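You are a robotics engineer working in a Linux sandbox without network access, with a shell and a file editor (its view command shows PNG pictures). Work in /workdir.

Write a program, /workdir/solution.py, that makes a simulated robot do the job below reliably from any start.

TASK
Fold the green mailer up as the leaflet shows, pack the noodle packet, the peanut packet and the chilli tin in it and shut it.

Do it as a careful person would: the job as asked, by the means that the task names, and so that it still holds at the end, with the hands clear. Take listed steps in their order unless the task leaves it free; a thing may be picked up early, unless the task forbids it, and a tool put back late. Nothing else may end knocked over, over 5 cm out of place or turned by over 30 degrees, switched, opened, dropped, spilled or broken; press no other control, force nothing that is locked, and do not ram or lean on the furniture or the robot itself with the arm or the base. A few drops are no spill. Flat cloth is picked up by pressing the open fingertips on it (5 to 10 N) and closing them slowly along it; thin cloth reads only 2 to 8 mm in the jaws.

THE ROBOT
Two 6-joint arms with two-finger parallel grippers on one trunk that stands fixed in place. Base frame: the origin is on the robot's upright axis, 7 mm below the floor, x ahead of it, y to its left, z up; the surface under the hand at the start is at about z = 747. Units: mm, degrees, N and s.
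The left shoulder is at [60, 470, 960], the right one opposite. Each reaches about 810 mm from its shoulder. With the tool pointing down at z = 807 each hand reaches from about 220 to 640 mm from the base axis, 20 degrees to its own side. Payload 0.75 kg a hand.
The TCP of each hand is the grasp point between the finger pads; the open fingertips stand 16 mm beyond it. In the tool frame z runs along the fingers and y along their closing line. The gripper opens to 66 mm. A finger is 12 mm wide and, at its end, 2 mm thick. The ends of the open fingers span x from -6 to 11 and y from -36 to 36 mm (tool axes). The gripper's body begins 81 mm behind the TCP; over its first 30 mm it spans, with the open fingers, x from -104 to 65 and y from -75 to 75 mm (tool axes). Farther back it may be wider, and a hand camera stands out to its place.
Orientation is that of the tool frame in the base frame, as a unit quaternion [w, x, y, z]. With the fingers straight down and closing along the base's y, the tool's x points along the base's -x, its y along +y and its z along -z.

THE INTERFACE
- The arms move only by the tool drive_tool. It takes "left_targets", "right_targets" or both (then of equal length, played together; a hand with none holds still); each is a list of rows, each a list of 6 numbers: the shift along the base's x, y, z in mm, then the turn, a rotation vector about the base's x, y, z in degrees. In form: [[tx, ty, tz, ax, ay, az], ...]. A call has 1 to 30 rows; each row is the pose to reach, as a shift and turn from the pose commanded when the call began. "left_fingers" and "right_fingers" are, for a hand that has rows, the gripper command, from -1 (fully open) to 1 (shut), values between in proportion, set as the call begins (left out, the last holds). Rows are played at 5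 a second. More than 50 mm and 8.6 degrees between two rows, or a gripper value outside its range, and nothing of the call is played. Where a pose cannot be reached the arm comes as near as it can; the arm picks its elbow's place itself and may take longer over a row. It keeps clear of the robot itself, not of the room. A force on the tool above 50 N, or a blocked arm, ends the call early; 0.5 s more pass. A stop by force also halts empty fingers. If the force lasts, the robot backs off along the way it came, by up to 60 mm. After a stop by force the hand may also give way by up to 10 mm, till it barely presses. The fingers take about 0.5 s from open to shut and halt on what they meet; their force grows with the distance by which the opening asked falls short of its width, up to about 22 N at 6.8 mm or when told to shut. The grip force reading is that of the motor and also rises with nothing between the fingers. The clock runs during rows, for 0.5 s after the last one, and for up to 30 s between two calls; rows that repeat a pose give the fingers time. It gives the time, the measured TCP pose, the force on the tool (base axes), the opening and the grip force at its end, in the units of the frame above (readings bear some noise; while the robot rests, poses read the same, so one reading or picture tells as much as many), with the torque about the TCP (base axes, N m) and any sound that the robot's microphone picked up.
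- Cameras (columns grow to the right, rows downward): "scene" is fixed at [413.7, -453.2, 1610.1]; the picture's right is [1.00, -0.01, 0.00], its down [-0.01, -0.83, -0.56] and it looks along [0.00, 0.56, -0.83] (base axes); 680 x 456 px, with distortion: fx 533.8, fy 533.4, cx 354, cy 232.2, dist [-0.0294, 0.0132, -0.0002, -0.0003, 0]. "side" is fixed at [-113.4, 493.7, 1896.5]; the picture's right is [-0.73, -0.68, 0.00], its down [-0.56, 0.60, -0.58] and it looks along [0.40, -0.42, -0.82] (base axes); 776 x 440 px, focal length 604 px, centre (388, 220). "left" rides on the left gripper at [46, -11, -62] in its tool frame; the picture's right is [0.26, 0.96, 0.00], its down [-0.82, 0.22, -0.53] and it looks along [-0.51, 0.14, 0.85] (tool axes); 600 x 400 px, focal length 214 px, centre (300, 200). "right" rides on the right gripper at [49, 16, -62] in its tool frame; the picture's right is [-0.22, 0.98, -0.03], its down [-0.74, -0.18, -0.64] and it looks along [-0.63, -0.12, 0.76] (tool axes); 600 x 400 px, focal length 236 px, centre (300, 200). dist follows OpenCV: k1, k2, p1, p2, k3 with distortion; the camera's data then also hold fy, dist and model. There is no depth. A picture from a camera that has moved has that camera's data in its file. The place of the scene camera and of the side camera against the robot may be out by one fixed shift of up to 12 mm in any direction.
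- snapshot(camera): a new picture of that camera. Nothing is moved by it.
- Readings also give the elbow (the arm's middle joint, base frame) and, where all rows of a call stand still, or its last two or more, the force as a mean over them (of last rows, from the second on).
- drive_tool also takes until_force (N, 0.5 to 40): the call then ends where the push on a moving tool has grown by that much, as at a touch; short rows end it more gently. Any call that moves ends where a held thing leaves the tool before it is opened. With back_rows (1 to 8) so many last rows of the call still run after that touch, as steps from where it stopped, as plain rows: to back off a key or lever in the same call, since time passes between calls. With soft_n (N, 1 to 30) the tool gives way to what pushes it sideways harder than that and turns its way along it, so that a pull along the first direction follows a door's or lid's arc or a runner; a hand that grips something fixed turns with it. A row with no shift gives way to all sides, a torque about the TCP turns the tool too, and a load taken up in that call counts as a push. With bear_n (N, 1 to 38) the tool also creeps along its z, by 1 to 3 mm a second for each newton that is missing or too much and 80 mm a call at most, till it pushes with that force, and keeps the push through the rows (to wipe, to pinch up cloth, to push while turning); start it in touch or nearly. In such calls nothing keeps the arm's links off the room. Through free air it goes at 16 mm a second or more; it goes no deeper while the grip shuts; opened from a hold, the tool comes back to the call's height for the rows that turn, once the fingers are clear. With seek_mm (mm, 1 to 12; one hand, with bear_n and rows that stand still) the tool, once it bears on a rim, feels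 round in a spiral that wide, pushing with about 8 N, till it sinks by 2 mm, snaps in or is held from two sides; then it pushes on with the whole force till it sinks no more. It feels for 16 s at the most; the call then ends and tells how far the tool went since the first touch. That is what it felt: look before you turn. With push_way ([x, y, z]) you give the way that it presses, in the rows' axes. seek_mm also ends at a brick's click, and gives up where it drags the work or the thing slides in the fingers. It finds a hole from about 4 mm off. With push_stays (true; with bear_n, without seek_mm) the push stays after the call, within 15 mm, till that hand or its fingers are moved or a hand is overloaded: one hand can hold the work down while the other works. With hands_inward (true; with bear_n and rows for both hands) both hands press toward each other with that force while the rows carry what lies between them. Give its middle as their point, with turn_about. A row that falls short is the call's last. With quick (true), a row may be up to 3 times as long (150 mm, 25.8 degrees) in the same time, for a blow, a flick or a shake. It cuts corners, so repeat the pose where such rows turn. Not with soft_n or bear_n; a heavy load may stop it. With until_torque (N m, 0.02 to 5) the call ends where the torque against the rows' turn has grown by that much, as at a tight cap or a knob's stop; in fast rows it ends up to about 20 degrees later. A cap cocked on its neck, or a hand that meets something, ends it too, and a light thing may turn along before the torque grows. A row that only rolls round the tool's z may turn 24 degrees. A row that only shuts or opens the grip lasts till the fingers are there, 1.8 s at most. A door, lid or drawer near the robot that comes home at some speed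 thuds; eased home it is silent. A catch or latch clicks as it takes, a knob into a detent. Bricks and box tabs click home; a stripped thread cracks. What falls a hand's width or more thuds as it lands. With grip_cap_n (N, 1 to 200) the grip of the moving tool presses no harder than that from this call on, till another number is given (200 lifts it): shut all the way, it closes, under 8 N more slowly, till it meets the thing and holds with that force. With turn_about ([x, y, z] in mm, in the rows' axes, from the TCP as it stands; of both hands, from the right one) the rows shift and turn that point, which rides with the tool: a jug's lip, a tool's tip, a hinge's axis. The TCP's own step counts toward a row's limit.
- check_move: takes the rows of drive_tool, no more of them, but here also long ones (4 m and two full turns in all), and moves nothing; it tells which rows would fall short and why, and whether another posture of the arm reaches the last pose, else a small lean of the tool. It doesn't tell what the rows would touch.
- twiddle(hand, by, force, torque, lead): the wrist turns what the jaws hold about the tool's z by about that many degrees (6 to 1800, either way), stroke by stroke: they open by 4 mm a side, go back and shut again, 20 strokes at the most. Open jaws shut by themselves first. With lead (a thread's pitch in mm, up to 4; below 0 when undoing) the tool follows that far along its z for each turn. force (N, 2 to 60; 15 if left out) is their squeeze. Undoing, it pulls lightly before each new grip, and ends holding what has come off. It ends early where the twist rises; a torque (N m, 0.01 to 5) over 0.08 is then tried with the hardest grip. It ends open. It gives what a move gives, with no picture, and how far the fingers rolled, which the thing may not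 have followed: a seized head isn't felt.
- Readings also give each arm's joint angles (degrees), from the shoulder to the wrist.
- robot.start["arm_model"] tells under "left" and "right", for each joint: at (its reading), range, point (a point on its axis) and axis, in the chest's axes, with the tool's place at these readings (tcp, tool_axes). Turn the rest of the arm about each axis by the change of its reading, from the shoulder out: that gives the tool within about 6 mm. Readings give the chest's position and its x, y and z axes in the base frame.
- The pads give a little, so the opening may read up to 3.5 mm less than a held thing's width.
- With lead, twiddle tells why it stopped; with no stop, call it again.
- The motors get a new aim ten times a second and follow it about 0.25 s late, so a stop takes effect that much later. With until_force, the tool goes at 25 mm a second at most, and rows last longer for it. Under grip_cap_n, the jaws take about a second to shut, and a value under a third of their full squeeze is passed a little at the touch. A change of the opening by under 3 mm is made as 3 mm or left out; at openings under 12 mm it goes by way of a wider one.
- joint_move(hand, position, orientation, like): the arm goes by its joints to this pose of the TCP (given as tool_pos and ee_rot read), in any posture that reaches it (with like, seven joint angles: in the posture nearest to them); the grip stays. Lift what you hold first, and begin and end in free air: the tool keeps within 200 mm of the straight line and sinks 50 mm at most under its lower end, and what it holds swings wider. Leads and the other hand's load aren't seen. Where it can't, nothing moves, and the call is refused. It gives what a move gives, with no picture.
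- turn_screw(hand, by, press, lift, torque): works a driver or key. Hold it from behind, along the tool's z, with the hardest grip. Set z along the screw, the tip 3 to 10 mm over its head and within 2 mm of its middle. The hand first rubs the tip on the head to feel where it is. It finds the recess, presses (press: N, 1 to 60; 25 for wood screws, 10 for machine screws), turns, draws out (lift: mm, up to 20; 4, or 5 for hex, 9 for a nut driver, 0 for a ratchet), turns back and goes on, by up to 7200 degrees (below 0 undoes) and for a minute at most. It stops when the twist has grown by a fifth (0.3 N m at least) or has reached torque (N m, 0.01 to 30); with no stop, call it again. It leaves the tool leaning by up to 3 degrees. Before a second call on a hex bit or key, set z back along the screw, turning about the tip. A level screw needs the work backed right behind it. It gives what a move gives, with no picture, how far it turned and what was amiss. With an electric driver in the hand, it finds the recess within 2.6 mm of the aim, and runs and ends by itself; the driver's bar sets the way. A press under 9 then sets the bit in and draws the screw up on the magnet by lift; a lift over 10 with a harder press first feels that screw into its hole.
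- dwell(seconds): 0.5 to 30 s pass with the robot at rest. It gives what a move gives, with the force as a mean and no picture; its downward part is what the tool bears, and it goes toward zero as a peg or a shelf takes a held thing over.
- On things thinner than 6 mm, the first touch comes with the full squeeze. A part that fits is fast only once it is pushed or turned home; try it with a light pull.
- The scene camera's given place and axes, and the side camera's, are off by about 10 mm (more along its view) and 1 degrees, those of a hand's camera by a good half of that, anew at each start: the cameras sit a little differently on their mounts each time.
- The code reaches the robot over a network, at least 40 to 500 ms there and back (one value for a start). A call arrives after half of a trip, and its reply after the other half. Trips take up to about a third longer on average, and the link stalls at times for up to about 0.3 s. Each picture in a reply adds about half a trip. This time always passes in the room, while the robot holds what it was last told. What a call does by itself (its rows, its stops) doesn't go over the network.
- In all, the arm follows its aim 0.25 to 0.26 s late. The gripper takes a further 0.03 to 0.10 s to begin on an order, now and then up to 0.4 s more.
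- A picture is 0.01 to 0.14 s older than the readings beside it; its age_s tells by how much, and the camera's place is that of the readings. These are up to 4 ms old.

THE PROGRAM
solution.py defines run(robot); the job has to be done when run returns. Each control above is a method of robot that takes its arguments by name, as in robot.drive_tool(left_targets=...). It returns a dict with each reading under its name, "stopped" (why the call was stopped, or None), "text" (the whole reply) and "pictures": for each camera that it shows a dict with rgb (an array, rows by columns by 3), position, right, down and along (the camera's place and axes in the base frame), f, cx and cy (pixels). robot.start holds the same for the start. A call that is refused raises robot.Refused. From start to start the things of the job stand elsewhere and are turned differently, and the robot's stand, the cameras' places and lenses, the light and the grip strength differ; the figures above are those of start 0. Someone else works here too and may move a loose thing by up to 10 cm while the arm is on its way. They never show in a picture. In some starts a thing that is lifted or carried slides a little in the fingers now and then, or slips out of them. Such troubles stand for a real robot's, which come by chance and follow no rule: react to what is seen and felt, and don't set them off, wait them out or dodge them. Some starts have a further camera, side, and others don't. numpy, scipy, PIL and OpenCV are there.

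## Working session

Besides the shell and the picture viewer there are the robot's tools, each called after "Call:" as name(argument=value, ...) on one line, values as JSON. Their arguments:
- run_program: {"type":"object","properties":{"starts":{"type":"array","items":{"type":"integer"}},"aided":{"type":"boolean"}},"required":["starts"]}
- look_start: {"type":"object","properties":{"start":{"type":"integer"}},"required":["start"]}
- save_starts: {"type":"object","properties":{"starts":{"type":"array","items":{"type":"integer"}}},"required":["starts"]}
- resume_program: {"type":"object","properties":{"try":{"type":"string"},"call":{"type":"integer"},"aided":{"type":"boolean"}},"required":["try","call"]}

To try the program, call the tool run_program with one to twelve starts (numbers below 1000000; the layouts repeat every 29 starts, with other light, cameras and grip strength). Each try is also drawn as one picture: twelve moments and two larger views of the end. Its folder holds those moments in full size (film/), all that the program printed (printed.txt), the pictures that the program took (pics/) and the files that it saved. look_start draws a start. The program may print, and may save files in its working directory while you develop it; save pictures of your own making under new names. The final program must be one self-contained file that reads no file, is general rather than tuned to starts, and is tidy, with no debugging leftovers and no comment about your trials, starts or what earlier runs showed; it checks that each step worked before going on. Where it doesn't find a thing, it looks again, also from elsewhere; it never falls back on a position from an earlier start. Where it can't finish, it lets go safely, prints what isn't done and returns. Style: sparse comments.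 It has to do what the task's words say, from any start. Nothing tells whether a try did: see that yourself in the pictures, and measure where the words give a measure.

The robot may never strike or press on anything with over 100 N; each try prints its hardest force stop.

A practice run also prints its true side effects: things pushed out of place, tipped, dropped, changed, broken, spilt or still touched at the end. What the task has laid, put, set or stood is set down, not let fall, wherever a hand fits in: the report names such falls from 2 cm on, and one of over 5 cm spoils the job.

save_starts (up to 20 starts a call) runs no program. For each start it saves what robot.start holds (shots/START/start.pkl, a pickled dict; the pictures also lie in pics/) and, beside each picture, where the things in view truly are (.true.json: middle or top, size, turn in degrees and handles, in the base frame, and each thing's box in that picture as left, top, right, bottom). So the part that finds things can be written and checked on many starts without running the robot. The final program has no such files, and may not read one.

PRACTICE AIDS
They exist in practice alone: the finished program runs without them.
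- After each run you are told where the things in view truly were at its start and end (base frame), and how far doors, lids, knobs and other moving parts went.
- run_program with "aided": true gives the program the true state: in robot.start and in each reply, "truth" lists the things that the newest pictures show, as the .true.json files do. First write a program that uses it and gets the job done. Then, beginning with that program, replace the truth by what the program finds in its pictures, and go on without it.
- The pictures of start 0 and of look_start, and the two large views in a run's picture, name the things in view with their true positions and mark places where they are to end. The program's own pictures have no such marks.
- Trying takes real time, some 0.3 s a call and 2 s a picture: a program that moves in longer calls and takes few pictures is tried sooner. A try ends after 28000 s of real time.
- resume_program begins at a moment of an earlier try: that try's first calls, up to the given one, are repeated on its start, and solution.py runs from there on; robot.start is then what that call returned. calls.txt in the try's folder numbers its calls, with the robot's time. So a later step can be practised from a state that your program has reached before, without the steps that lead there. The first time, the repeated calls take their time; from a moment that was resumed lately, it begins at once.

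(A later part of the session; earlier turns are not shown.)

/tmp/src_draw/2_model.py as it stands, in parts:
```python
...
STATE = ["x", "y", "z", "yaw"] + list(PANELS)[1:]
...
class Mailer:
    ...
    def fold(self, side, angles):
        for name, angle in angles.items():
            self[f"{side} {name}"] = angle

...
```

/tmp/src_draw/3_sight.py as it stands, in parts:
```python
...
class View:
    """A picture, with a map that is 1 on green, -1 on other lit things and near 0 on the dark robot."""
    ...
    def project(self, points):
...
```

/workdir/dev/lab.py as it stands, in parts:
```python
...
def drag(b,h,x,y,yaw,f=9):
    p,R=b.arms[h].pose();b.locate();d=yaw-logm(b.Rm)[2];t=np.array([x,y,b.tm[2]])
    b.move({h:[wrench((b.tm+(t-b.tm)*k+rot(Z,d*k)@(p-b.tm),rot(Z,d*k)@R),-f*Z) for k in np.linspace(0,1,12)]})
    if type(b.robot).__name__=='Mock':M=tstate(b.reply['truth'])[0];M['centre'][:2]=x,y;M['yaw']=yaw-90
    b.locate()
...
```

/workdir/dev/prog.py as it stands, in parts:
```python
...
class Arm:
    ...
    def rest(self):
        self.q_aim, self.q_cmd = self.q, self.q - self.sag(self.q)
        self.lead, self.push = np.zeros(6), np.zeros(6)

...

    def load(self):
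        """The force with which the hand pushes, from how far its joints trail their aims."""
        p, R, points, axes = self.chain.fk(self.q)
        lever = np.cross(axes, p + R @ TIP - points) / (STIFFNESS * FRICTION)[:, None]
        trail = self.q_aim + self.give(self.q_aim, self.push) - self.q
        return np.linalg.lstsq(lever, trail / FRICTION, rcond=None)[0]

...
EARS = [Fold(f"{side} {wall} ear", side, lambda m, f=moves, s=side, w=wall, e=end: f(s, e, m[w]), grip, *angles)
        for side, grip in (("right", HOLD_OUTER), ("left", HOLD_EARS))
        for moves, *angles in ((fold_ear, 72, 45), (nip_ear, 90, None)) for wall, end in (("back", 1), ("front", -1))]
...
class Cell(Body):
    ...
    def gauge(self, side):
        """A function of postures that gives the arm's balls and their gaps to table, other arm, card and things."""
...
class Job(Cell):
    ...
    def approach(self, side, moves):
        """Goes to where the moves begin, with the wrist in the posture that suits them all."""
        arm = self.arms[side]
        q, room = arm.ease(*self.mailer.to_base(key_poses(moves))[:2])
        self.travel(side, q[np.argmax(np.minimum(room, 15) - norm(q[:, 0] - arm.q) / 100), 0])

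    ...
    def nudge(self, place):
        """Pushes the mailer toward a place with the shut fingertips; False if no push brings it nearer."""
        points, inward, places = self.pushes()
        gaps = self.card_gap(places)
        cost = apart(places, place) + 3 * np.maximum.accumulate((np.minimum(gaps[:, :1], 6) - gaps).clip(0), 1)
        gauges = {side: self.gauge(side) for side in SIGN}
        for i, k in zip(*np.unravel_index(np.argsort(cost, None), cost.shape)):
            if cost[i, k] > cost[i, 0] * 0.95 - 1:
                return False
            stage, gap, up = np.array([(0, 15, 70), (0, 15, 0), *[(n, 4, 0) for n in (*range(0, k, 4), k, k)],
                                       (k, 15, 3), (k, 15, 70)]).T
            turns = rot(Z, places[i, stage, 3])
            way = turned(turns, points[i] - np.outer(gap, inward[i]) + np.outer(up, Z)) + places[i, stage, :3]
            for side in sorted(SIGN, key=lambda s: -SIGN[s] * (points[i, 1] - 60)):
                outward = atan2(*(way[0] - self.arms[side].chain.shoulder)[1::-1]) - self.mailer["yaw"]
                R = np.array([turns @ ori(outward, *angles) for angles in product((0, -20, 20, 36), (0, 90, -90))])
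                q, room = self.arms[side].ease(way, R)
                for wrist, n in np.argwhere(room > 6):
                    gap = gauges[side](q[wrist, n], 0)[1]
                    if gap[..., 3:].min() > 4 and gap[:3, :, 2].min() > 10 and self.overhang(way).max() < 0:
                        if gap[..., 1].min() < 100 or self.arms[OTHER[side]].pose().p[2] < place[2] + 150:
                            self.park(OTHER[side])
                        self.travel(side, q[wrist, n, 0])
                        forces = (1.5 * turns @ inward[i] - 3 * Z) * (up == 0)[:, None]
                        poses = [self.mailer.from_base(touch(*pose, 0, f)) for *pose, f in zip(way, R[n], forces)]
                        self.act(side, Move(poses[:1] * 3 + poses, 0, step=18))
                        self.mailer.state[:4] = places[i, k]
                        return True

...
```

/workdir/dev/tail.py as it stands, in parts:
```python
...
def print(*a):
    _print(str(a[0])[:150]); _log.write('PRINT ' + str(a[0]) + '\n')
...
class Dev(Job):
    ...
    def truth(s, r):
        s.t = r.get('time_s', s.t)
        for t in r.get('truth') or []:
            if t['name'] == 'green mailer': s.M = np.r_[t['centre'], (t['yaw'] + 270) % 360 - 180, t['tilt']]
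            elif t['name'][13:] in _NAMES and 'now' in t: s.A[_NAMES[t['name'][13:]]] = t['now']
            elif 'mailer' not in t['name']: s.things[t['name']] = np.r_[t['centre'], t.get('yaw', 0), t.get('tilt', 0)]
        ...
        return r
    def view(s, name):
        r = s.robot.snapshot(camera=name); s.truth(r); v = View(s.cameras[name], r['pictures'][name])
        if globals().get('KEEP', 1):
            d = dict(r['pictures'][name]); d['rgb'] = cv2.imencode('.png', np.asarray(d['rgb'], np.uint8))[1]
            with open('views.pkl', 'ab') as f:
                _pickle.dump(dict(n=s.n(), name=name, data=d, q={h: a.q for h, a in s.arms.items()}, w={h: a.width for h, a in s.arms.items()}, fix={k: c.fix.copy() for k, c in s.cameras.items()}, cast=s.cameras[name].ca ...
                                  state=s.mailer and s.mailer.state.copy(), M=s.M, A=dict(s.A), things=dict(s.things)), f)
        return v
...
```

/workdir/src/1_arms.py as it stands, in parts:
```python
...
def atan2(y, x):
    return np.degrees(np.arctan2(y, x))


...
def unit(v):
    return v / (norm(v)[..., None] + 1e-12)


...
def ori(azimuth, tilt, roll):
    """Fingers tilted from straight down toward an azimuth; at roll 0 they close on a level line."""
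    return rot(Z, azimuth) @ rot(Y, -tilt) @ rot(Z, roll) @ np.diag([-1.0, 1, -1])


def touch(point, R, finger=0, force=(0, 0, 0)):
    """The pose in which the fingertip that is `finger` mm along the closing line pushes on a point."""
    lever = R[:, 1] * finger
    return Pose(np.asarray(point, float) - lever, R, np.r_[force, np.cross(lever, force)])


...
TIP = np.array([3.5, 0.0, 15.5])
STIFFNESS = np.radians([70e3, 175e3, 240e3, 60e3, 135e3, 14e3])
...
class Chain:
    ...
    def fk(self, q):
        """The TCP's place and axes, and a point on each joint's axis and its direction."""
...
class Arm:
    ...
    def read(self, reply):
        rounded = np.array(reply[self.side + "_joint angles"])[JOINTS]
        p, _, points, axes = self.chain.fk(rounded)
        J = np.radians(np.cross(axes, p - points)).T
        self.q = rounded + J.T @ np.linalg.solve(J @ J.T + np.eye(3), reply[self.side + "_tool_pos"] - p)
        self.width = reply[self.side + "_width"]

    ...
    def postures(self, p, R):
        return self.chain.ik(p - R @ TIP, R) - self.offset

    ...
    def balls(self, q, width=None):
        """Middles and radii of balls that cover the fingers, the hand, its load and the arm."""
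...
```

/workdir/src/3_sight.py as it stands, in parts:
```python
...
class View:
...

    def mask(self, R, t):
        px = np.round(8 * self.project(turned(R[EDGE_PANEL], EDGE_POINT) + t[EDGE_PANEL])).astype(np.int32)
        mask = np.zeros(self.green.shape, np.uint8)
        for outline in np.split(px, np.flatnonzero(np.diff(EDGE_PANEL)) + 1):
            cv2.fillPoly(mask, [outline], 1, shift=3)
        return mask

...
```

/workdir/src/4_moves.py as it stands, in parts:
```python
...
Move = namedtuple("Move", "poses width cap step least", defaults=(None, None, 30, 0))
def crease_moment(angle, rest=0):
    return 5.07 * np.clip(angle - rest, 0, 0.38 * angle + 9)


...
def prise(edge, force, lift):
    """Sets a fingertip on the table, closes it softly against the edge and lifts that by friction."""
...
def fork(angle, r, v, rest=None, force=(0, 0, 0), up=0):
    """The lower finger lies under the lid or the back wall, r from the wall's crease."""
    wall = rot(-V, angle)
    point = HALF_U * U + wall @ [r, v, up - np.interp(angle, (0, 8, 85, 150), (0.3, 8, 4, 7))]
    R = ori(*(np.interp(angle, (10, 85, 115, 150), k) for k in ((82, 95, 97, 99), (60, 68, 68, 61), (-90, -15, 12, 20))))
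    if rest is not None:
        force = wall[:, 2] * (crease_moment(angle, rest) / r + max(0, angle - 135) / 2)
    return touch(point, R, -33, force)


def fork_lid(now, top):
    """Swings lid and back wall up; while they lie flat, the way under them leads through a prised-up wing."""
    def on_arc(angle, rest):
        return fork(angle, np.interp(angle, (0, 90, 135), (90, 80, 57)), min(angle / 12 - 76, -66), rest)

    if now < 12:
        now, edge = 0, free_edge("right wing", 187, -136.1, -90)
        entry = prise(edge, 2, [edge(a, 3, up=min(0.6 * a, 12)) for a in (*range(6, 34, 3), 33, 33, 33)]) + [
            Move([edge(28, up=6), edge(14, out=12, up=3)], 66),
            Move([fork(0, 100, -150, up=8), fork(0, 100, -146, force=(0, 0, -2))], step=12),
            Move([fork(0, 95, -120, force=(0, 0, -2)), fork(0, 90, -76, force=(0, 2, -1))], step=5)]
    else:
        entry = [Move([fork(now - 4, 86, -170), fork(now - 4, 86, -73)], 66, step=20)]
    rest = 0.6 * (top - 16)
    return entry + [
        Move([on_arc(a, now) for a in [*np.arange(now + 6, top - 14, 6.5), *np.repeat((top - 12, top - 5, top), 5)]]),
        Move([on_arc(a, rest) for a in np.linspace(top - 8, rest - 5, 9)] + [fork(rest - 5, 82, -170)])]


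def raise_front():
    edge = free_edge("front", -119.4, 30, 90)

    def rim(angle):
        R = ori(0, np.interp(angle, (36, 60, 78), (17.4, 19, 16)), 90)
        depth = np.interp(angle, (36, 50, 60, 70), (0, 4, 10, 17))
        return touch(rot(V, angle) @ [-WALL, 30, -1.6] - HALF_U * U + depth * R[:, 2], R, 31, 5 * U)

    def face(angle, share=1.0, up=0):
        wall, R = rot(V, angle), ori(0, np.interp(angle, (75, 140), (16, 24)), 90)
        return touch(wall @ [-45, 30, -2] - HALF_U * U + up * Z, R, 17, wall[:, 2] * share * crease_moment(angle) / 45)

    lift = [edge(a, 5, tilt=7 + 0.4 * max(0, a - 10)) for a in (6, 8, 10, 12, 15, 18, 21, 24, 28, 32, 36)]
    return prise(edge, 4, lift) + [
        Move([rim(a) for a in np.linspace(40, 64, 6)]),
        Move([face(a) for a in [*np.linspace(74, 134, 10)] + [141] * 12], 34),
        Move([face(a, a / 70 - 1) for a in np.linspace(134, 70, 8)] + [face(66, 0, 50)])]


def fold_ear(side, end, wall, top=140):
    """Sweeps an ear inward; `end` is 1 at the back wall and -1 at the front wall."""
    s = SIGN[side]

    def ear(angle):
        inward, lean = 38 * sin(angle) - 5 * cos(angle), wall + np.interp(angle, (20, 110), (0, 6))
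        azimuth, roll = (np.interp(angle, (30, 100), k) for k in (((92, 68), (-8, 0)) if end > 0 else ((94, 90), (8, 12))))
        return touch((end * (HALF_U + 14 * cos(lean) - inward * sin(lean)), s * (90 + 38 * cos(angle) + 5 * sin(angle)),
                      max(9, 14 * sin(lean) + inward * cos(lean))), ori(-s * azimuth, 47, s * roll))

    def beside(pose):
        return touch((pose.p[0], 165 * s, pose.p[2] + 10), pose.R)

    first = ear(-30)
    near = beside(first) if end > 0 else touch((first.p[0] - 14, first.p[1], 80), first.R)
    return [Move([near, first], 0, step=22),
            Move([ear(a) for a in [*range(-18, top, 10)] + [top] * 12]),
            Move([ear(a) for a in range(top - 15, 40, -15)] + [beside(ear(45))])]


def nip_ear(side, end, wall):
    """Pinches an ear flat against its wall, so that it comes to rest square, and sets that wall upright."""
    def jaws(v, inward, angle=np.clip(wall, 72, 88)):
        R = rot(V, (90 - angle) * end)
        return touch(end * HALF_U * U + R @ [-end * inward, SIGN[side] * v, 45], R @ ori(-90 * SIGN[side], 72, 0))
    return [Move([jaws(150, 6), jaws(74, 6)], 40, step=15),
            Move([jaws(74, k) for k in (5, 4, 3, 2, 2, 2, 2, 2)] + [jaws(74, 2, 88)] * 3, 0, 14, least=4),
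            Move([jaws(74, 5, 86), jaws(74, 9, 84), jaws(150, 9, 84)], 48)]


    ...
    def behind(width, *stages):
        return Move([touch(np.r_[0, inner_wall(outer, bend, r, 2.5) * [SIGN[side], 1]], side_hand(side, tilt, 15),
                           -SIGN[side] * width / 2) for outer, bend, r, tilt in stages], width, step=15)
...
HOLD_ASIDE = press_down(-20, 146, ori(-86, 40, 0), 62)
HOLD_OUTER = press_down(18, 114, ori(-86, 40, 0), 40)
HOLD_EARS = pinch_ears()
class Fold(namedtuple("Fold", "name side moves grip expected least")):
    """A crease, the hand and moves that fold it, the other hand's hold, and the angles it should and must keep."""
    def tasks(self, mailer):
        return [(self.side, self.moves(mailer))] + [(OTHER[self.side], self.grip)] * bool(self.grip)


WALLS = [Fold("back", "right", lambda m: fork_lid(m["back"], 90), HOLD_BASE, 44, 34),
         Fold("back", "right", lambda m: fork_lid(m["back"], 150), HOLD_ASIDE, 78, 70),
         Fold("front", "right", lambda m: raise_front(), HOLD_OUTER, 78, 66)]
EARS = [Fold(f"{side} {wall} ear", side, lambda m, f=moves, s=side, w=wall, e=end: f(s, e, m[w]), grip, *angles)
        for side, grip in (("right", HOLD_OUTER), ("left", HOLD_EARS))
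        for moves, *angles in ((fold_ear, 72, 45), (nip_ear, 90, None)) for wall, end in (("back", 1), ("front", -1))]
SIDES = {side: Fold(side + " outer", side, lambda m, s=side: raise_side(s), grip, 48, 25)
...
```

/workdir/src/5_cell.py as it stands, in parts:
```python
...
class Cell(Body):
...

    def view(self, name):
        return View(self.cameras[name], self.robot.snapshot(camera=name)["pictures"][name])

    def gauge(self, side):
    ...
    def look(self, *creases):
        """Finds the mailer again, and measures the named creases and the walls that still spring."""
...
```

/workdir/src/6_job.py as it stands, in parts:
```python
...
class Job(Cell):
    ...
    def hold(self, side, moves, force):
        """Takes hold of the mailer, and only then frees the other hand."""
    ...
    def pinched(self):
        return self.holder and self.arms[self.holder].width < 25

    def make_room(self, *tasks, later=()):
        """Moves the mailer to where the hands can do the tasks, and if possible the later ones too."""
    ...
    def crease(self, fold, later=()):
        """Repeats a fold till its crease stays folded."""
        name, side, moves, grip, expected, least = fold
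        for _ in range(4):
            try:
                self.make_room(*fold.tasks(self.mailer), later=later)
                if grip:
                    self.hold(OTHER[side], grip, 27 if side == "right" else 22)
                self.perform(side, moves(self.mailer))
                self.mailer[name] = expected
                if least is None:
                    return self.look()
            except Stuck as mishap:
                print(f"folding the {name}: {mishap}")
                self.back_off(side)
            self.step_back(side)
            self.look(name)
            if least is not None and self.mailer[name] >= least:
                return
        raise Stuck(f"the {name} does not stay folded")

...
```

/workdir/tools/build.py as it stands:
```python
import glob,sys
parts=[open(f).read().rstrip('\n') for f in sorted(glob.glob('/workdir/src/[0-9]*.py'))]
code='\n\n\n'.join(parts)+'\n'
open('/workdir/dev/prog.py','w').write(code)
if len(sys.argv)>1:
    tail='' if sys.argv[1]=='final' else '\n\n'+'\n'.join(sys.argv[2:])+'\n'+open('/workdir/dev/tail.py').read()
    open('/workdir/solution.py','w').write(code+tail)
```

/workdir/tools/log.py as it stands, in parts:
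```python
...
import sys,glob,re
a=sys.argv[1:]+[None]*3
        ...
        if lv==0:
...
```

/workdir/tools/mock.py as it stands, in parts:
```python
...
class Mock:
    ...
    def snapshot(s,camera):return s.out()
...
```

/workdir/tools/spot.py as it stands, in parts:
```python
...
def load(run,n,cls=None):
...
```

View /workdir/view/a.png

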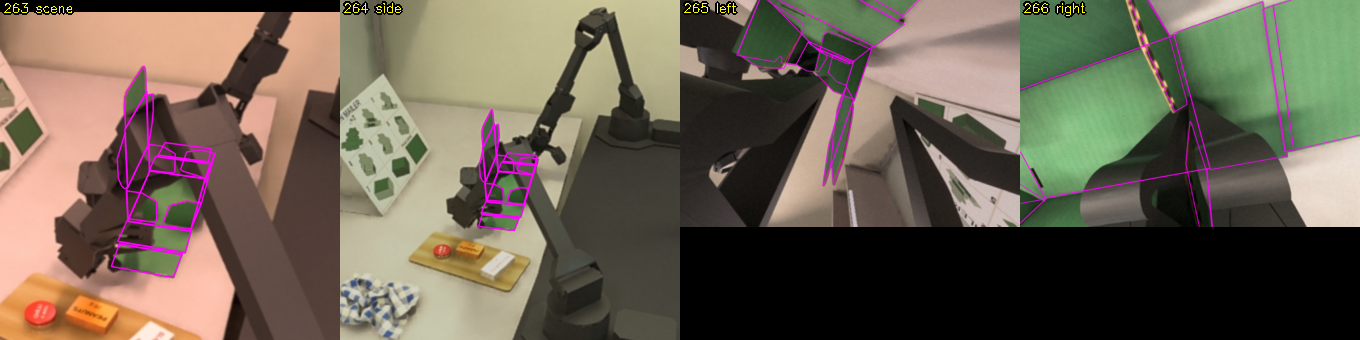

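```bash
cd /workdir && python3 - <<'E'
import re
def sub(f,a,b,n=1):
    s=open(f).read();assert s.count(a)>=1,(f,a);open(f,'w').write(s.replace(a,b) if n==0 else s.replace(a,b,n))
M='src/4_moves.py'
sub(M,"    return 5.07 * np.clip(angle - rest, 0, 0.38 * angle + 9)\n",
'    """What a wall resists with; near flat, its ears bear on the side panels too."""\n    return 5.07 * np.clip(angle - rest, 0, 0.38 * angle + 9) + 19 * max(0, angle - 140)\n')
sub(M,"(10, 85, 115, 150), k) for k in ((82, 95, 97, 99), (60, 68, 68, 61), (-90, -15, 12, 20))))",
"(10, 85, 115, 135, 155), k)\n              for k in ((82, 95, 97, 98, 99), (60, 68, 68, 62, 48), (-90, -15, 12, 17, 20))))")
sub(M,"force = wall[:, 2] * (crease_moment(angle, rest) / r + max(0, angle - 135) / 2)","force = wall[:, 2] * crease_moment(angle, rest) / r")
sub(M,"np.interp(angle, (0, 90, 135), (90, 80, 57)), min(angle / 12 - 76, -66), rest)","*(np.interp(angle, (0, 90, 135), k) for k in ((90, 80, 57), (-76, -68, -54))), rest)")
sub(M,"rest = 0.6 * (top - 16)","rest = 0.6 * (top - 16)")
sub(M,'fork_lid(m["back"], 150), HOLD_ASIDE, 78, 70)','fork_lid(m["back"], 157), HOLD_ASIDE, 88, 76)')
sub(M,'lambda m: raise_front(), HOLD_OUTER, 78, 66)','lambda m: raise_front(m["front"]), HOLD_OUTER, 88, 76)')
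sub(M,"def raise_front():","def raise_front(now):")
sub(M,'''    def face(angle, share=1.0, up=0):''','''    def face(angle, share=1.0, up=0, r=45):''')
sub(M,"wall @ [-45, 30, -2]","wall @ [-r, 30, -2]")
sub(M,"share * crease_moment(angle) / 45","share * crease_moment(angle) / r")
sub(M,'''    return prise(edge, 4, lift) + [
        Move([rim(a) for a in np.linspace(40, 64, 6)]),
        Move([face(a) for a in [*np.linspace(74, 134, 10)] + [141] * 12], 34),
        Move([face(a, a / 70 - 1) for a in np.linspace(134, 70, 8)] + [face(66, 0, 50)])]''',
'''    if now < 20:
        now, entry = 66, prise(edge, 4, lift) + [Move([rim(a) for a in np.linspace(40, 64, 6)])]
    else:
        entry = [Move([face(now - 16, 0, up, np.interp(now, (20, 70), (72, 45))) for up in (50, 50, 0)], 34)]
    return entry + [
        Move([face(a) for a in [*np.arange(now + 8, 150, 6.5)] + [155] * 12], 34),
        Move([face(a, a / 80 - 1) for a in np.linspace(148, 80, 8)] + [face(76, 0), face(76, 0, 50)])]''')
sub(M,"first = ear(-30)\n    near = beside(first) if end > 0 else touch((first.p[0] - 14, first.p[1], 80), first.R)\n    return [Move([near, first], 0, step=22),\n            Move([ear(a) for a in [*range(-18, top, 10)] + [top] * 12]),",
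"first = ear(min(now, 0) - 15)\n    behind = touch(first.p + 14 * end * U, first.R)\n    near = beside(behind) if end > 0 else touch(behind.p + 70 * Z, first.R)\n    return [Move([near, behind, first], 0, step=22),\n            Move([ear(a) for a in [*np.arange(min(now, 0), top, 10)] + [top] * 12]),")
sub(M,"def fold_ear(side, end, wall, top=140):","def fold_ear(side, end, wall, now, top=140):")
sub(M,"def nip_ear(side, end, wall):","def nip_ear(side, end, wall, _):")
sub(M,"0, 14, least=4)","0, 14, least=2.5)")
sub(M,'''EARS = [Fold(f"{side} {wall} ear", side, lambda m, f=moves, s=side, w=wall, e=end: f(s, e, m[w]), grip, *angles)''',
'''EARS = [Fold(f"{side} {wall} ear", side, lambda m, f=moves, s=side, w=wall, e=end: f(s, e, m[w], m[f"{s} {w} ear"]), grip, *angles)''')
sub(M,"(nip_ear, 90, None)","(nip_ear, 90, 78)")
J='src/6_job.py'
sub(J,'''                if least is None:
                    return self.look()
''','')
sub(J,"if least is not None and self.mailer[name] >= least:","if self.mailer[name] >= least:")
sub(J,'''                self.make_room(*fold.tasks(self.mailer), later=later)
''','''                if grip is HOLD_EARS and not self.pinched():
                    self.make_room(("right", grip))
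                    self.hold("right", grip, 22)
                self.make_room(*fold.tasks(self.mailer), later=later)
''')
sub(J,"            self.look(name)\n","            self.look(name, *(ear for ear in STATE if ear.endswith(name + \" ear\")))\n")
C='src/5_cell.py'
sub(C,'''        return View(self.cameras[name], self.robot.snapshot(camera=name)["pictures"][name])
''','''        view = View(self.cameras[name], self.snapshot(name))
        for arm in self.arms.values():
            if arm.side != name:
                view.hide(*arm.balls(arm.q))
        return view
''')
sub(C,"    def view(self, name):","    def snapshot(self, name):\n        return self.robot.snapshot(camera=name)[\"pictures\"][name]\n\n    def view(self, name):")
S='src/3_sight.py'
sub(S,"    def mask(self, R, t):",'''    def hide(self, middles, radii):
        """Discounts what is not green where balls of the robot cover the picture."""
        depth = (middles - self.p) @ self.R[:, 2]
        for px, size in zip(self.project(middles[depth > 60]), (radii * self.f[0] / depth)[depth > 60]):
            cv2.circle(self.lit, px.astype(int).tolist(), int(size), 0, -1)
        self.green = np.where(self.green > 0, self.green, self.green * (self.lit > 0))

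    def mask(self, R, t):''')
T='dev/tail.py'
sub(T,'''    def view(s, name):
        r = s.robot.snapshot(camera=name); s.truth(r); v = View(s.cameras[name], r['pictures'][name])''','''    def snapshot(s, name):
        r = s.robot.snapshot(camera=name); s.truth(r); v = r['pictures'][name]''')
E
cat > tools/ed.py <<'E'
F=dict(A='src/1_arms.py',O='src/2_model.py',S='src/3_sight.py',M='src/4_moves.py',C='src/5_cell.py',J='src/6_job.py',T='dev/tail.py')
def sub(f,a,b,n=1):
    f='/workdir/'+F.get(f,f);s=open(f).read();assert s.count(a)>=1,(f,a);assert n!=1 or s.count(a)==1,('many',a);open(f,'w').write(s.replace(a,b))
def cut(f,a,b,new):
    """replace from a up to (not including) b"""
    f='/workdir/'+F.get(f,f);s=open(f).read();i=s.index(a);k=s.index(b,i+1) if b else len(s);open(f,'w').write(s[:i]+new+s[k:])
E
python3 tools/build.py; python3 - <<'E'
import sys;sys.path.insert(0,'/workdir/tools')
from spot import *
j=load('122',194);a=j.arms['right']
for p in ([310,-280,748],[400,-200,748],[450,-100,748]):
  p=np.array(p,float);out=unit((p-a.chain.shoulder)*[1,1,0])
  for tilt in(-20,0,20,36):
    q=a.postures(p,ori(atan2(out[1],out[0]),tilt,0));q=q[np.abs(q[:,3]).argmin()]
    P,R,points,axes=a.chain.fk(q);L=np.cross(axes,P+R@TIP-points)
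    K=np.linalg.inv(np.radians(L.T/STIFFNESS@L));f=K@out
    print(p,tilt,'elbow %.0f'%q[2],'h %.2f v %.2f'%(f@out,f[2]),'zz %.2f'%K[2,2],'tang',K@np.cross(Z,out))
E
```

```text
[ 310. -280.  748.] -20 elbow 110 h 0.96 v -0.66 zz 2.00 tang [-0.3  0.4  0. ]
[ 310. -280.  748.] 0 elbow 128 h 1.16 v -1.18 zz 2.75 tang [-0.4  0.5  0. ]
[ 310. -280.  748.] 20 elbow 143 h 1.69 v -1.97 zz 3.72 tang [-0.4  0.6 -0. ]
[ 310. -280.  748.] 36 elbow 154 h 1.97 v -2.20 zz 3.77 tang [-0.3  0.6 -0.1]
[ 400. -200.  748.] -20 elbow 76 h 1.32 v -0.71 zz 1.19 tang [-0.2  0.2  0. ]
[ 400. -200.  748.] 0 elbow 98 h 1.38 v -0.98 zz 1.49 tang [-0.2  0.2  0. ]
[ 400. -200.  748.] 20 elbow 117 h 1.81 v -1.46 zz 1.93 tang [-0.2  0.3 -0. ]
[ 400. -200.  748.] 36 elbow 129 h 2.31 v -1.87 zz 2.23 tang [-0.2  0.3 -0.1]
[ 450. -100.  748.] -20 elbow 11 h 2.20 v -0.85 zz 0.88 tang [-0.1  0.2  0. ]
[ 450. -100.  748.] 0 elbow 64 h 1.75 v -0.94 zz 1.02 tang [-0.1  0.2  0. ]
[ 450. -100.  748.] 20 elbow 90 h 2.09 v -1.29 zz 1.29 tang [-0.1  0.2 -0. ]
[ 450. -100.  748.] 36 elbow 104 h 2.68 v -1.70 zz 1.55 tang [-0.1  0.2 -0. ]
```

```bash
cd /workdir && python3 - <<'E'
import sys;sys.path.insert(0,'/workdir/tools')
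from ed import *
sub('A','''    def load(self):''','''    def digs(self, q, way):
        """How much harder a fingertip that drags along the table presses on it, for each newton of drag."""
        p, R, points, axes = self.chain.fk(q)
        lever = np.cross(axes, p + R @ TIP - points)
        sinking = lever[:, 2] / STIFFNESS @ lever
        return sinking @ way / sinking[2]

    def load(self):''')
sub('J',"product((0, -20, 20, 36), (0, 90, -90))","product((0, -20, 20, 36, -36), (0, 90, -90))")
sub('J','''                    gap = gauges[side](q[wrist, n], 0)[1]
''','''                    if self.arms[side].digs(q[wrist, n, 1], turns[0] @ inward[i]) > 0.65:
                        continue
                    gap = gauges[side](q[wrist, n], 0)[1]
''')
E
python3 tools/build.py dev "RESUME=('096',1)" "LAST=7"; python3 - <<'E'
import sys;sys.path.insert(0,'/workdir/tools')
from spot import *
for n in (195,204,211):
    j=load('122',n);a=j.arms['right'];print(a.digs(a.q,X))
E
```

```text
0.8476110384513452
0.9325437054856096
0.8733531027553586
```

```bash
cd /workdir && python3 - <<'E'
import sys;sys.path.insert(0,'/workdir/tools')
from ed import *
sub('J','''                    if self.arms[side].digs(q[wrist, n, 1], turns[0] @ inward[i]) > 0.65:
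                        continue
''','''                    digs = self.arms[side].digs(q[wrist, n, 1], turns[0] @ inward[i])
                    if digs > 0.6:
                        continue
''')
sub('J',"(1.5 * turns @ inward[i] - 3 * Z)","(1.5 * turns @ inward[i] - (3 - 1.5 * digs) * Z)")
E
python3 tools/build.py dev "RESUME=('096',1)" "LAST=7"
```

```text
(no output)
```

Call:
resume_program(try="096_start12", call=48, aided=true)

```text
start 12: the program ran to its end; ended at 712 s after 464 calls; force stops 3, the hardest at 78 N; side effects: kit box is still touched; kit box right back ear is still touched; kit box right front ear is still touched; picture: runs/125_start12/film.png
truly, at the start (base frame, mm): green mailer middle [331.0, -129.0, 747.0], turned -90.0 degrees; noodle packet middle [297.0, 224.0, 764.0], turned 72.0 degrees; green mailer inside top [335.0, -129.0, 749.0], turned -90.0 degrees; peanut packet middle [385.0, 182.0, 763.0], turned -5.0 degrees; chilli tin middle [452.0, 210.0, 763.0], turned -78.0 degrees; green mailer front wall middle [243.0, -129.0, 747.0], turned to 0.0 degrees (shut 90.0, open 0.0); green mailer back wall middle [419.0, -128.0, 747.0], turned to -0.0 degrees (shut 90.0, open 0.0); small goods board middle [379.0, 206.0, 750.0], turned -99.0 degrees; green mailer left outer wall middle [330.0, -4.0, 747.0], turned to -0.0 degrees (shut 90.0, open 0.0); green mailer left front ear middle [244.0, -14.0, 747.0], turned to -0.0 degrees (shut 90.0, open 0.0); green mailer left back ear middle [417.0, -13.0, 747.0], turned to 0.0 degrees (shut 90.0, open 0.0); green mailer left wall top middle [330.0, 31.0, 747.0], turned to 0.0 degrees (shut 90.0, open 0.0); green mailer right outer wall middle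 [331.0, -254.0, 747.0], turned to -0.0 degrees (shut 90.0, open 0.0); green mailer right front ear middle [245.0, -244.0, 747.0], turned to -0.0 degrees (shut 90.0, open 0.0); green mailer right back ear middle [418.0, -243.0, 747.0], turned to 0.0 degrees (shut 90.0, open 0.0); green mailer left inner wall middle [330.0, 66.0, 747.0], turned to 0.0 degrees (shut 90.0, open 0.0)
truly, at the end (base frame, mm): green mailer middle [460.0, -78.0, 747.0], turned -110.0 degrees; noodle packet middle [297.0, 224.0, 764.0], turned 72.0 degrees; green mailer inside top [464.0, -80.0, 749.0], turned -110.0 degrees; peanut packet middle [385.0, 182.0, 763.0], turned -5.0 degrees; chilli tin middle [452.0, 210.0, 763.0], turned -78.0 degrees; green mailer right front ear middle [397.0, -148.0, 780.0], turned to 95.0 degrees (shut 90.0, open 0.0); green mailer right back ear middle [461.0, -173.0, 780.0], turned to 93.6 degrees (shut 90.0, open 0.0); green mailer right outer wall middle [416.0, -196.0, 748.0], turned to 0.1 degrees (shut 90.0, open 0.0); green mailer right wall top middle [404.0, -228.0, 748.0], turned to -0.0 degrees (shut 90.0, open 0.0); green mailer front wall middle [404.0, -58.0, 779.0], turned to 84.0 degrees (shut 90.0, open 0.0); green mailer back wall middle [515.0, -99.0, 779.0], turned to 84.8 degrees (shut 90.0, open 0.0); green mailer right inner wall middle [392.0, -260.0, 748.0], turned to 0.0 degrees (shut 90.0, open 0.0); green mailer right lid wing middle [487.0, -201.0, 865.0], turned to -2.1 degrees (shut 90.0, open 0.0); green mailer lid middle [523.0, -102.0, 865.0], turned to -0.1 degrees (shut 90.0, open 0.0); green mailer left back ear middle [523.0, -7.0, 780.0], turned to 92.2 degrees (shut 90.0, open 0.0); green mailer left front ear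 middle [414.0, 39.0, 775.0], turned to -80.0 degrees (shut 90.0, open 0.0)
truly, parts that move: green mailer front wall turns from 90 (shut) to 0 (open) degrees: 0 at the start, -0.1 to 161.2 on the way, 84 at the end; green mailer back wall turns from 90 (shut) to 0 (open) degrees: -0 at the start, -0 to 90 on the way, 84.8 at the end; green mailer left outer wall turns from 90 (shut) to 0 (open) degrees: -0 at the start, -1.6 to 90.8 on the way, 51.1 at the end; green mailer left front ear turns from 90 (shut) to 0 (open) degrees: -0 at the start, -140 to 1.4 on the way, -80 at the end; green mailer left back ear turns from 90 (shut) to 0 (open) degrees: 0 at the start, -25.6 to 172 on the way, 92.2 at the end; green mailer left wall top turns from 90 (shut) to 0 (open) degrees: 0 at the start, -0.6 to 104.3 on the way, 60 at the end; green mailer right outer wall turns from 90 (shut) to 0 (open) degrees: -0 at the start, -0 to 6.8 on the way, 0.1 at the end; green mailer right front ear turns from 90 (shut) to 0 (open) degrees: -0 at the start, -72.7 to 172 on the way, 95 at the end
folding the right front ear: stopped in row 6 (right hand): the force on the tool passed its limit at 78 N (the readings are from after the stop); the
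folding the right front ear: the card slipped off the fingertip
folding the left front ear: the card slipped off the fingertip
folding the left front ear: the right hand has no good hold
locking the left side: the wall does not close
locking the left side: stopped in row 3 (left hand): the force on the tool passed its limit at 50 N (the readings are from after the stop); the comman
locking the left side: stopped in row 3 (left hand): the force on the tool passed its limit at 58 N (the readings are from after the stop); the comman
STUCK step 5: the left side does not lock
marks 0:0 1:48 2:97 3:143 4:397 5:439 sim 712 real 1057
```

```bash
cd /workdir && python3 tools/log.py 125 0 900 1 | cut -c1-130
```

```text
125_start12 48 STEP 1 raising the back wall
48 CREASE back
60 r(187,-107,6) e(0,-2,-1) L(4,6,-3) w58 Rwing=2
63 r(185,-97,42) e(-2,0,-3) L(1,3,1) w58 back=3 lid=2 Rwing=35
64 r(188,-114,23) e(1,0,3) L(4,2,-6) w66 back=0 lid=-0 Rwing=12
66 r(151,-62,30) e(3,-2,2) L(-1,2,-1) w66 back=4 Rwing=22
68 r(28,-69,86) e(0,0,0) L(-2,1,-1) w66 back=90 Rwing=14
69 r(109,-156,73) e(0,0,1) L(-1,-1,0) w66 back=41
73 look (336,-127,748,1) back:42/41 Lbe:-2/0 Rbe:-1/0
73 CREASE back
91 r(-19,-67,25) e(4,0,5) L(-3,5,-21) w66 Lbe=-26 Rbe=-26 lid=-3 Rwing=-12
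92 r(44,-168,90) e(0,0,-0) L(-1,-1,2) w66 Lbe=-9 Rbe=-9 Rwing=-2
94 go2 r(27,-149,215) e(2,0,1) L(0,0,-0) w66 back=80 lid=-0
97 look (336,-127,748,1) back:80/80 Lbe:-9/-9 Rbe:0/-9
97 STEP 2 raising the front wall
97 CREASE front
97 PLACE (377,-123,748,-2)
102 l(-17,173,68) e(1,1,-2) L(-1,2,3) w0 M=351,-130,748,-9,0
106 go1 l(-102,561,213) e(0,1,1) L(0,-1,-1) w0 back=78
110 r(-89,-138,70) e(-2,1,0) L(1,0,-1) w0 M=355,-129,748,-8,0
115 r(-91,-140,70) e(0,-1,-0) L(0,0,2) w0 M=371,-120,748,-6,0
136 r(-80,29,45) e(-2,-1,-2) L(6,2,2) w56 front=36
137 r(-49,27,54) e(3,-3,1) L(3,-1,1) w47 front=72
138 r(1,29,24) e(3,-1,-4) L(4,-2,-11) w34 front=161 Lfe=-73 Rfe=-73
139 r(-54,30,97) e(-1,0,-0) L(1,1,1) w34 front=86 Lfe=-34 Rfe=-34
143 look (376,-119,748,-5) front:87/86 Lfe:-2/-34 Rfe:-1/-34
143 STEP 3 folding the ears in
143 CREASE right back ear
146 r(79,-133,11) e(5,-7,1) L(-4,1,1) w0 Rbe=0
147 r(30,-65,17) e(-1,-1,-1) L(3,4,1) w0 back=73 Rbe=138
148 r(36,-165,30) e(-1,0,1) L(-2,-2,3) w0 Rbe=76
152 look (375,-119,748,-5) Rbe:73/76
152 CREASE right front ear
152 PLACE (365,-173,748,4)
157 l(-60,178,68) e(-1,0,-2) L(1,-1,1) w0 M=378,-176,747,2,0
173 !  stopped in row 6 (right hand): the force on the tool passed its limit at 78 N (the readings are from after the stop); the c
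173 PRINT folding the right front ear: stopped in row 6 (right hand): the force on the tool passed its limit at 78 N (the readings
174 r(-87,-159,85) e(2,1,-1) L(-5,-6,17) w66 M=384,-172,747,5,0 front=79 Lfe=-31 Rfe=-26
179 look (388,-170,748,5) d(6,5,0,2) Rfe:-28/-26
181 r(-87,-115,12) e(-1,0,0) L(2,1,-2) w0 front=82 Rfe=-1
182 r(-26,-66,14) e(2,-2,0) L(-2,0,1) w0 Rfe=133
183 r(-34,-165,26) e(-1,0,1) L(1,1,-3) w0 Rfe=73
187 look (388,-170,748,5) Rfe:71/73
187 CREASE right back ear
189 r(65,-76,45) e(0,-2,1) L(1,1,-1) w40 Rbe=126
190 r(58,-76,46) e(2,-2,1) L(-1,0,-0) w4 back=87 Rbe=172
191 r(51,-150,46) e(-1,0,1) L(0,0,1) w47 Rbe=94
193 go2 r(61,-136,227) e(-1,0,-1) L(-2,-1,1) w47 back=77
196 look (389,-171,748,5) Rbe:90/94
196 CREASE right front ear
198 !  stopped (right hand): the arm was blocked; the commanded pose is now the measured one
201 r(-55,-74,46) e(1,0,1) L(-1,0,-0) w40 M=381,-169,748,3,0 front=79 Rfe=111
202 r(-56,-75,46) e(0,-1,1) L(2,2,-1) w0 M=383,-154,747,0,0 Rfe=79
202 PRINT folding the right front ear: the card slipped off the fingertip
203 r(-57,-118,70) e(0,-1,1) L(0,1,-3) w66 M=383,-151,748,-1,0 Rfe=73
208 look (387,-151,748,-0) d(-2,20,0,-5) Rfe:71/73
209 l(43,52,84) e(30,-35,75) L(4,-7,-11) w40 M=387,-153,747,-2,0
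223 r(-54,-75,46) e(2,-1,0) L(-1,0,2) w40 Rfe=119
224 r(-57,-75,44) e(0,-1,-1) L(0,1,0) w4 front=89 Rfe=172
225 r(-50,-149,47) e(2,1,2) L(-1,-1,-2) w48 Rfe=93
226 go1 r(81,-190,251) e(0,0,-0) L(-1,0,1) w48 front=82
229 look (391,-152,748,-2) Rfe:90/93
229 CREASE left back ear
233 r(7,-88,6) e(-2,2,1) L(5,2,-8) w2 Rfe=90 Rbe=91
240 PLACE (417,-183,748,16)
241 r(53,-101,6) e(-8,12,0) L(-6,-9,0) w2 M=408,-166,749,13,1 Rfe=84 Rbe=86
247 r(11,-101,6) e(-2,6,0) L(-6,-4,-1) w2 M=408,-177,749,16,1 front=80 Lbe=-18
252 look (414,-181,748,16) d(-3,2,0,1) err(2,-5,-2,0)
257 go5 l(92,166,23) e(0,1,1) L(2,-4,-4) w40 back=85 Lbe=-10
258 l(82,122,18) e(4,0,6) L(0,-3,-7) w0 Lbe=-3
259 l(25,63,15) e(-3,-1,1) L(2,-4,-3) w0 Lbe=141
260 l(34,165,26) e(0,0,-0) L(-1,3,1) w0 Lbe=77
266 look (414,-179,748,17) err(1,-4,-2,-0) Lbe:71/77
266 CREASE left front ear
266 PLACE (429,-173,748,18)
267 r(22,-87,5) e(-4,2,1) L(-41,-9,9) w2 M=418,-171,748,19,0
275 l(-112,113,36) e(-38,-12,24) L(8,-45,-30) w0 M=418,-171,752,18,3 front=58 Lfe=-36 Router=3
276 l(-86,53,34) e(-58,-11,19) L(10,-14,-16) w0 M=436,-174,754,9,4 front=63 Lfe=-140 Rfe=80
277 l(-35,164,27) e(0,-1,0) L(3,-14,-3) w0 M=440,-172,758,7,7 Lfe=-79 Router=7 Rbe=89
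283 look (488,-209,748,26) d(64,-38,0,7) err(44,-38,-11,19) Lfe:-10/-79
283 PLACE (433,-173,748,21)
284 r(-80,20,6) e(2,-4,1) L(-8,0,2) w2 M=374,-141,750,14,1 front=78 Lfe=-71 Router=2 Rfe=88
285 r(-43,-40,5) e(0,0,-0) L(-10,-3,-18) w2 M=374,-141,748,14,1 front=81
289 look (397,-144,748,25) d(-36,29,0,4) err(19,-5,-1,11)
290 r(-13,-101,6) e(-2,17,1) L(-16,-8,4) w2 M=398,-152,749,11,1 Rfe=83 Rbe=85
294 look (440,-156,748,25) d(7,17,0,4) err(37,-5,-1,13)
295 r(-62,-83,6) e(1,0,1) L(-19,-3,5) w2 M=395,-167,749,7,1
299 look (444,-173,748,23) d(10,1,0,2) err(46,-7,-1,16)
300 r(-70,-65,6) e(0,-3,1) L(-7,0,-1) w2 M=387,-169,748,4,1
305 look (439,-181,748,25) d(6,-8,0,4) err(49,-13,-1,20)
306 r(-67,-53,6) e(2,-9,0) L(-17,1,4) w2 M=384,-167,748,2,1 Rfe=87 Rbe=88
311 look (445,-181,748,24) d(11,-8,0,3) err(57,-16,-1,22)
312 r(-79,-40,6) e(3,-5,0) L(-5,1,-7) w2 M=377,-161,748,-1,0
316 look (438,-172,748,24) d(4,1,0,3) err(56,-13,-1,25)
317 r(-81,-50,6) e(2,-4,0) L(-5,1,-6) w2 M=376,-162,748,-3,0 front=84 Lfe=-73 Rfe=90
318 r(-74,-55,6) e(0,0,-0) L(-2,-1,-26) w2 Rbe=90
322 look (445,-178,748,23) d(12,-5,0,2) err(65,-18,-1,26)
323 r(-93,-36,6) e(1,-4,0) L(-4,1,-5) w2 M=369,-159,748,-6,0
327 look (445,-175,748,21) d(11,-2,0,0) err(72,-18,-1,27)
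329 r(-121,-64,85) e(1,0,1) L(-4,-1,5) w28 back=80
331 go2 r(10,-90,85) e(1,0,0) L(0,0,-0) w28 M=380,-164,762,0,14 back=69
335 look (437,-209,748,14) d(-8,-33,0,-7) err(53,-46,-15,14)
336 r(9,-89,14) e(0,1,-0) L(3,0,2) w36 M=378,-165,748,0,0
337 PRINT folding the left front ear: the card slipped off the fingertip
342 look (422,-175,748,12) d(-15,34,0,-2) err(40,-11,-1,12) Lfe:13/-74
347 look (415,-171,748,10) d(-8,4,0,-2) err(32,-8,-1,10)
349 r(12,-89,14) e(3,1,9) L(9,3,-14) w2 M=380,-168,748,1,0 Rbe=81
353 look (385,-167,748,2) d(-29,4,0,-8) back=71
353 PRINT folding the left front ear: the right hand has no good hold
359 look (385,-167,748,2) Lfe:88/-74
359 CREASE left back ear
359 PLACE (406,-183,748,13)
360 r(86,-89,12) e(-4,5,-0) L(7,1,-7) w2 M=397,-177,748,12,0
361 r(50,-84,12) e(0,0,-0) L(0,0,-19) w2 back=75
366 r(21,-136,91) e(0,0,1) L(-5,-1,2) w28 M=400,-177,748,13,0
371 r(9,-91,14) e(0,-1,0) L(3,1,-0) w36 Lfe=-71
372 r(9,-89,7) e(0,1,2) L(-1,-1,3) w2 M=402,-176,748,13,0 back=84 Rbe=90
380 l(51,74,47) e(-3,0,2) L(0,1,-0) w40 Lbe=126
381 l(58,74,47) e(2,0,2) L(-1,3,0) w5 Lbe=172
382 l(52,149,46) e(0,-1,0) L(-3,7,1) w48 Lbe=92
388 look (407,-175,748,13) Lbe:88/92
388 CREASE left front ear
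391 l(-64,75,46) e(0,1,1) L(1,-4,-1) w40 Lfe=-130
392 l(-63,75,44) e(-7,1,-1) L(0,4,2) w17 front=91 Lfe=-140
393 l(-52,148,47) e(0,-2,1) L(-1,7,6) w48 front=86 Lfe=-81
397 look (407,-175,748,13) err(2,-1,-1,0) Lfe:88/-81
397 STEP 4 raising the left side
397 CREASE left outer
401 l(-1,197,6) e(-1,3,-5) L(3,-11,-4) w54 Louter=2
411 look (407,-177,748,13) err(2,-2,-1,0) Louter:-0/1
425 look (407,-176,748,13) err(2,-1,-1,0) Louter:0/1
431 l(-1,197,2) e(-1,3,-2) L(2,-8,-8) w55 Louter=0
432 l(-4,180,65) e(-4,-4,1) L(-2,5,4) w35 Louter=23 Ltop=11 Linner=10
433 l(2,59,121) e(4,2,2) L(-1,0,-1) w46 Louter=91
434 l(-3,190,92) e(-1,-1,-0) L(-1,3,2) w46 Louter=45 Ltop=1 Linner=1
439 look (408,-177,748,13) err(3,-2,-1,0) Louter:46/45
439 STEP 5 locking the left side
439 PLACE (465,-71,748,-19)
440 r(42,-3,6) e(3,-14,1) L(-1,3,-8) w2 M=459,-86,748,-16,0 front=84 Lfe=-84 Rfe=96 Rbe=95
441 r(16,-99,6) e(0,0,-0) L(0,0,-23) w2 Lfe=-81
445 r(7,-78,6) e(4,-7,0) L(2,6,-7) w2 M=464,-79,748,-20,0
451 go2 l(2,242,71) e(0,0,2) L(2,0,-3) w46 Louter=41
452 l(2,162,81) e(-1,0,-2) L(1,0,-1) w30 Louter=59
453 l(10,102,86) e(3,5,2) L(4,-3,-3) w66 Louter=90 Ltop=10 Linner=8
454 l(12,74,59) e(6,5,7) L(-2,0,-2) w66 Lbe=97 Ltop=54 Linner=13
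455 l(9,72,46) e(3,1,4) L(-1,0,0) w63 Ltop=80
456 l(10,73,43) e(3,1,5) L(-2,1,1) w56 Lbe=94 Ltop=94 Linner=11
457 l(6,77,35) e(2,1,4) L(0,-1,-3) w40 Lbe=90 Ltop=96 Linner=35
458 !  stopped in row 3 (left hand): the held thing left the tool; the commanded pose is now the measured one Linner=52
459 l(2,81,26) e(0,1,-1) L(-2,1,-1) w31 Linner=56
460 !  stopped in row 3 (left hand): the held thing left the tool; the commanded pose is now the measured one Linner=68
461 l(2,84,23) e(2,0,-1) L(-2,1,-2) w21 Ltop=94
462 l(-3,88,26) e(0,-3,-1) L(-2,1,-1) w17 M=462,-77,748,-19,0 Ltop=76 Linner=92
462 PRINT locking the left side: the wall does not close
463 l(-22,88,73) e(-1,1,-5) L(-1,0,2) w66 Louter=51 Lbe=87 Ltop=55 Linner=45
470 look (467,-77,748,-19) d(-2,1,0,0) Louter:52/51 Linner:50/45
473 l(11,102,89) e(4,6,5) L(2,-2,-0) w66 Louter=57 Ltop=64
474 l(22,71,90) e(15,2,37) L(3,-3,-14) w64 Louter=86 Lbe=133 Ltop=99 Rfe=94 Linner=-4
476 l(22,66,80) e(15,-6,43) L(4,-3,-14) w53 Lbe=131
477 l(23,73,74) e(19,-2,43) L(-3,0,-14) w40 Louter=84 Lbe=118
479 l(21,78,68) e(20,-6,45) L(-10,4,-12) w22 Louter=87 Lbe=121
481 l(18,87,67) e(21,-3,40) L(-10,4,-26) w0 Linner=-7
484 !  stopped in row 3 (left hand): the force on the tool passed its limit at 50 N (the readings are from after the stop); the co
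484 PRINT locking the left side: stopped in row 3 (left hand): the force on the tool passed its limit at 50 N (the readings are fr
485 l(-6,83,111) e(-2,-1,-6) L(0,0,1) w66 Louter=51 Lbe=92 Ltop=58 Linner=19
491 look (466,-78,748,-20) Louter:51/51 Linner:23/19
495 l(11,102,89) e(4,6,5) L(0,-2,-2) w66 Louter=57 Ltop=68
496 l(22,73,89) e(16,4,37) L(5,-5,-16) w64 Louter=84 Lbe=134 Ltop=103 Linner=-9
497 l(21,68,85) e(14,-3,43) L(2,-2,-14) w64 Linner=-13
498 l(22,67,80) e(16,-5,43) L(-4,2,-9) w53 M=460,-78,748,-20,0 Louter=87 Lbe=131 Linner=-11
499 l(22,71,74) e(18,-5,43) L(-6,3,-10) w40 Lbe=122 Ltop=99 Linner=-6
501 l(21,76,69) e(20,-8,45) L(-8,4,-13) w22 Lbe=124
502 l(18,85,67) e(21,-6,40) L(-11,5,-14) w0 Ltop=97
505 !  stopped in row 3 (left hand): the force on the tool passed its limit at 58 N (the readings are from after the stop); the co
505 PRINT locking the left side: stopped in row 3 (left hand): the force on the tool passed its limit at 58 N (the readings are fr
506 l(-5,83,110) e(-2,0,-7) L(-1,0,1) w66 Louter=51 Lbe=92 Ltop=60 Linner=15
512 look (465,-78,748,-20) err(1,-2,0,-0) Louter:51/51 Linner:24/15
512 PRINT STUCK step 5: the left side does not lock
512 PRINT marks 0:0 1:48 2:97 3:143 4:397 5:439 sim 712 real 1057
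```

```bash
cd /workdir; python3 tools/log.py 125 194 201 2 | cut -c1-150; python3 tools/log.py 125 397 431 2 | cut -c1-100 | grep -v go; python3 - <<'E'
import sys;sys.path.insert(0,'/workdir/tools')
from spot import *
class D(Job):
    def swing(s,side,q,push=np.zeros(6)):
        a=s.arms[side];Q=np.linspace(a.q,q,30);m,g=s.gauge(side)(Q)
        print('hop',a.q,'->',q,'gaps',g.min((0,1)),'ball',g.min(0).argmin(0),'at',g.min(1).argmin(0));a.q=q;a.rest()
j=load('125',196,D);m=j.mailer;print(m.state)
j.approach('right',EARS[3].moves(m))
E
python3 tools/views.py 125 280 281 282 286 287 288 301 302 303
```

```text
125_start12 196 look (389,-171,748,5) Rbe:90/94
196 CREASE right front ear
198 !  stopped (right hand): the arm was blocked; the commanded pose is now the measured one
200 go2 r(-57,-150,46) e(-1,0,0) L(0,0,0) w47
200 go4 r(-57,-150,46) e(-1,0,0) L(0,0,0) w47
201 r(-55,-74,46) e(1,0,1) L(-1,0,-0) w40 M=381,-169,748,3,0 front=79 Rfe=111
125_start12 397 look (407,-175,748,13) err(2,-1,-1,0) Lfe:88/-81
397 STEP 4 raising the left side
397 CREASE left outer
400 l(0,196,3) e(0,1,-1) L(-1,2,-1) w66
401 l(-1,197,6) e(-1,3,-5) L(3,-11,-4) w54 Louter=2
402 l(-1,196,3) e(-1,0,-1) L(-1,4,1) w66
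403 l(-1,197,2) e(-1,4,-2) L(2,-8,-8) w54
404 l(-5,180,67) e(-5,-4,3) L(0,0,-1) w37
405 l(-1,58,121) e(1,0,2) L(0,0,-0) w46
406 l(-2,191,93) e(0,0,-0) L(-1,4,2) w46
411 look (407,-177,748,13) err(2,-2,-1,0) Louter:-0/1
413 l(0,197,3) e(0,1,-1) L(-1,2,-1) w66
414 l(-1,197,7) e(-1,3,-4) L(1,-7,-1) w56
415 l(-1,196,3) e(-1,0,-1) L(-1,2,-1) w66
416 l(-1,198,2) e(-1,4,-2) L(2,-9,-8) w54
417 l(-2,180,66) e(-2,-4,3) L(-1,2,3) w35
418 l(-1,58,121) e(1,1,2) L(0,-1,-0) w46
419 l(-2,191,93) e(0,-1,-0) L(0,-2,-1) w46
425 look (407,-176,748,13) err(2,-1,-1,0) Louter:0/1
428 l(0,197,3) e(0,1,-1) L(-1,3,0) w65
429 l(-1,196,8) e(-1,2,-3) L(1,-5,-0) w56
430 l(-1,197,3) e(-1,1,-1) L(-1,1,-1) w66
431 l(-1,197,2) e(-1,3,-2) L(2,-8,-8) w55 Louter=0
[ 388.8 -170.9  747.7    4.9   82.8   76.7   -0.    -0.    -0.     0.     0.    -1.8   -9.1    0.    -0.    -0.    -0.    71.    89.8   -0. ]
hop [  13.6   13.1   89.7   19.7   77.2 -146.2] -> [-22.4   3.4  99.4 -45.4  12.3 -81.2] gaps [185.2 223.2  53.3 211.8 258.1 446.9] ball [ 0 10 10 46 10 10] at [3 0 0 0 8 0]
hop [-22.4   3.4  99.4 -45.4  12.3 -81.2] -> [ -58.5   -6.3  109.5 -110.5  -52.7  -15.8] gaps [281.4 489.2  68.8 220.1 413.8 690. ] ball [46 46 38 46 30 46] at [0 0 0 0 0 0]
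hop [ -58.5   -6.3  109.5 -110.5  -52.7  -15.8] -> [  -9.6   39.6  128.  -111.5  -74.3    5.5] gaps [-30.7 259.7  42.6  86.8 283.6 454.4] ball [37 10 10 24 10 10] at [29 29 29 29 22 29]
```

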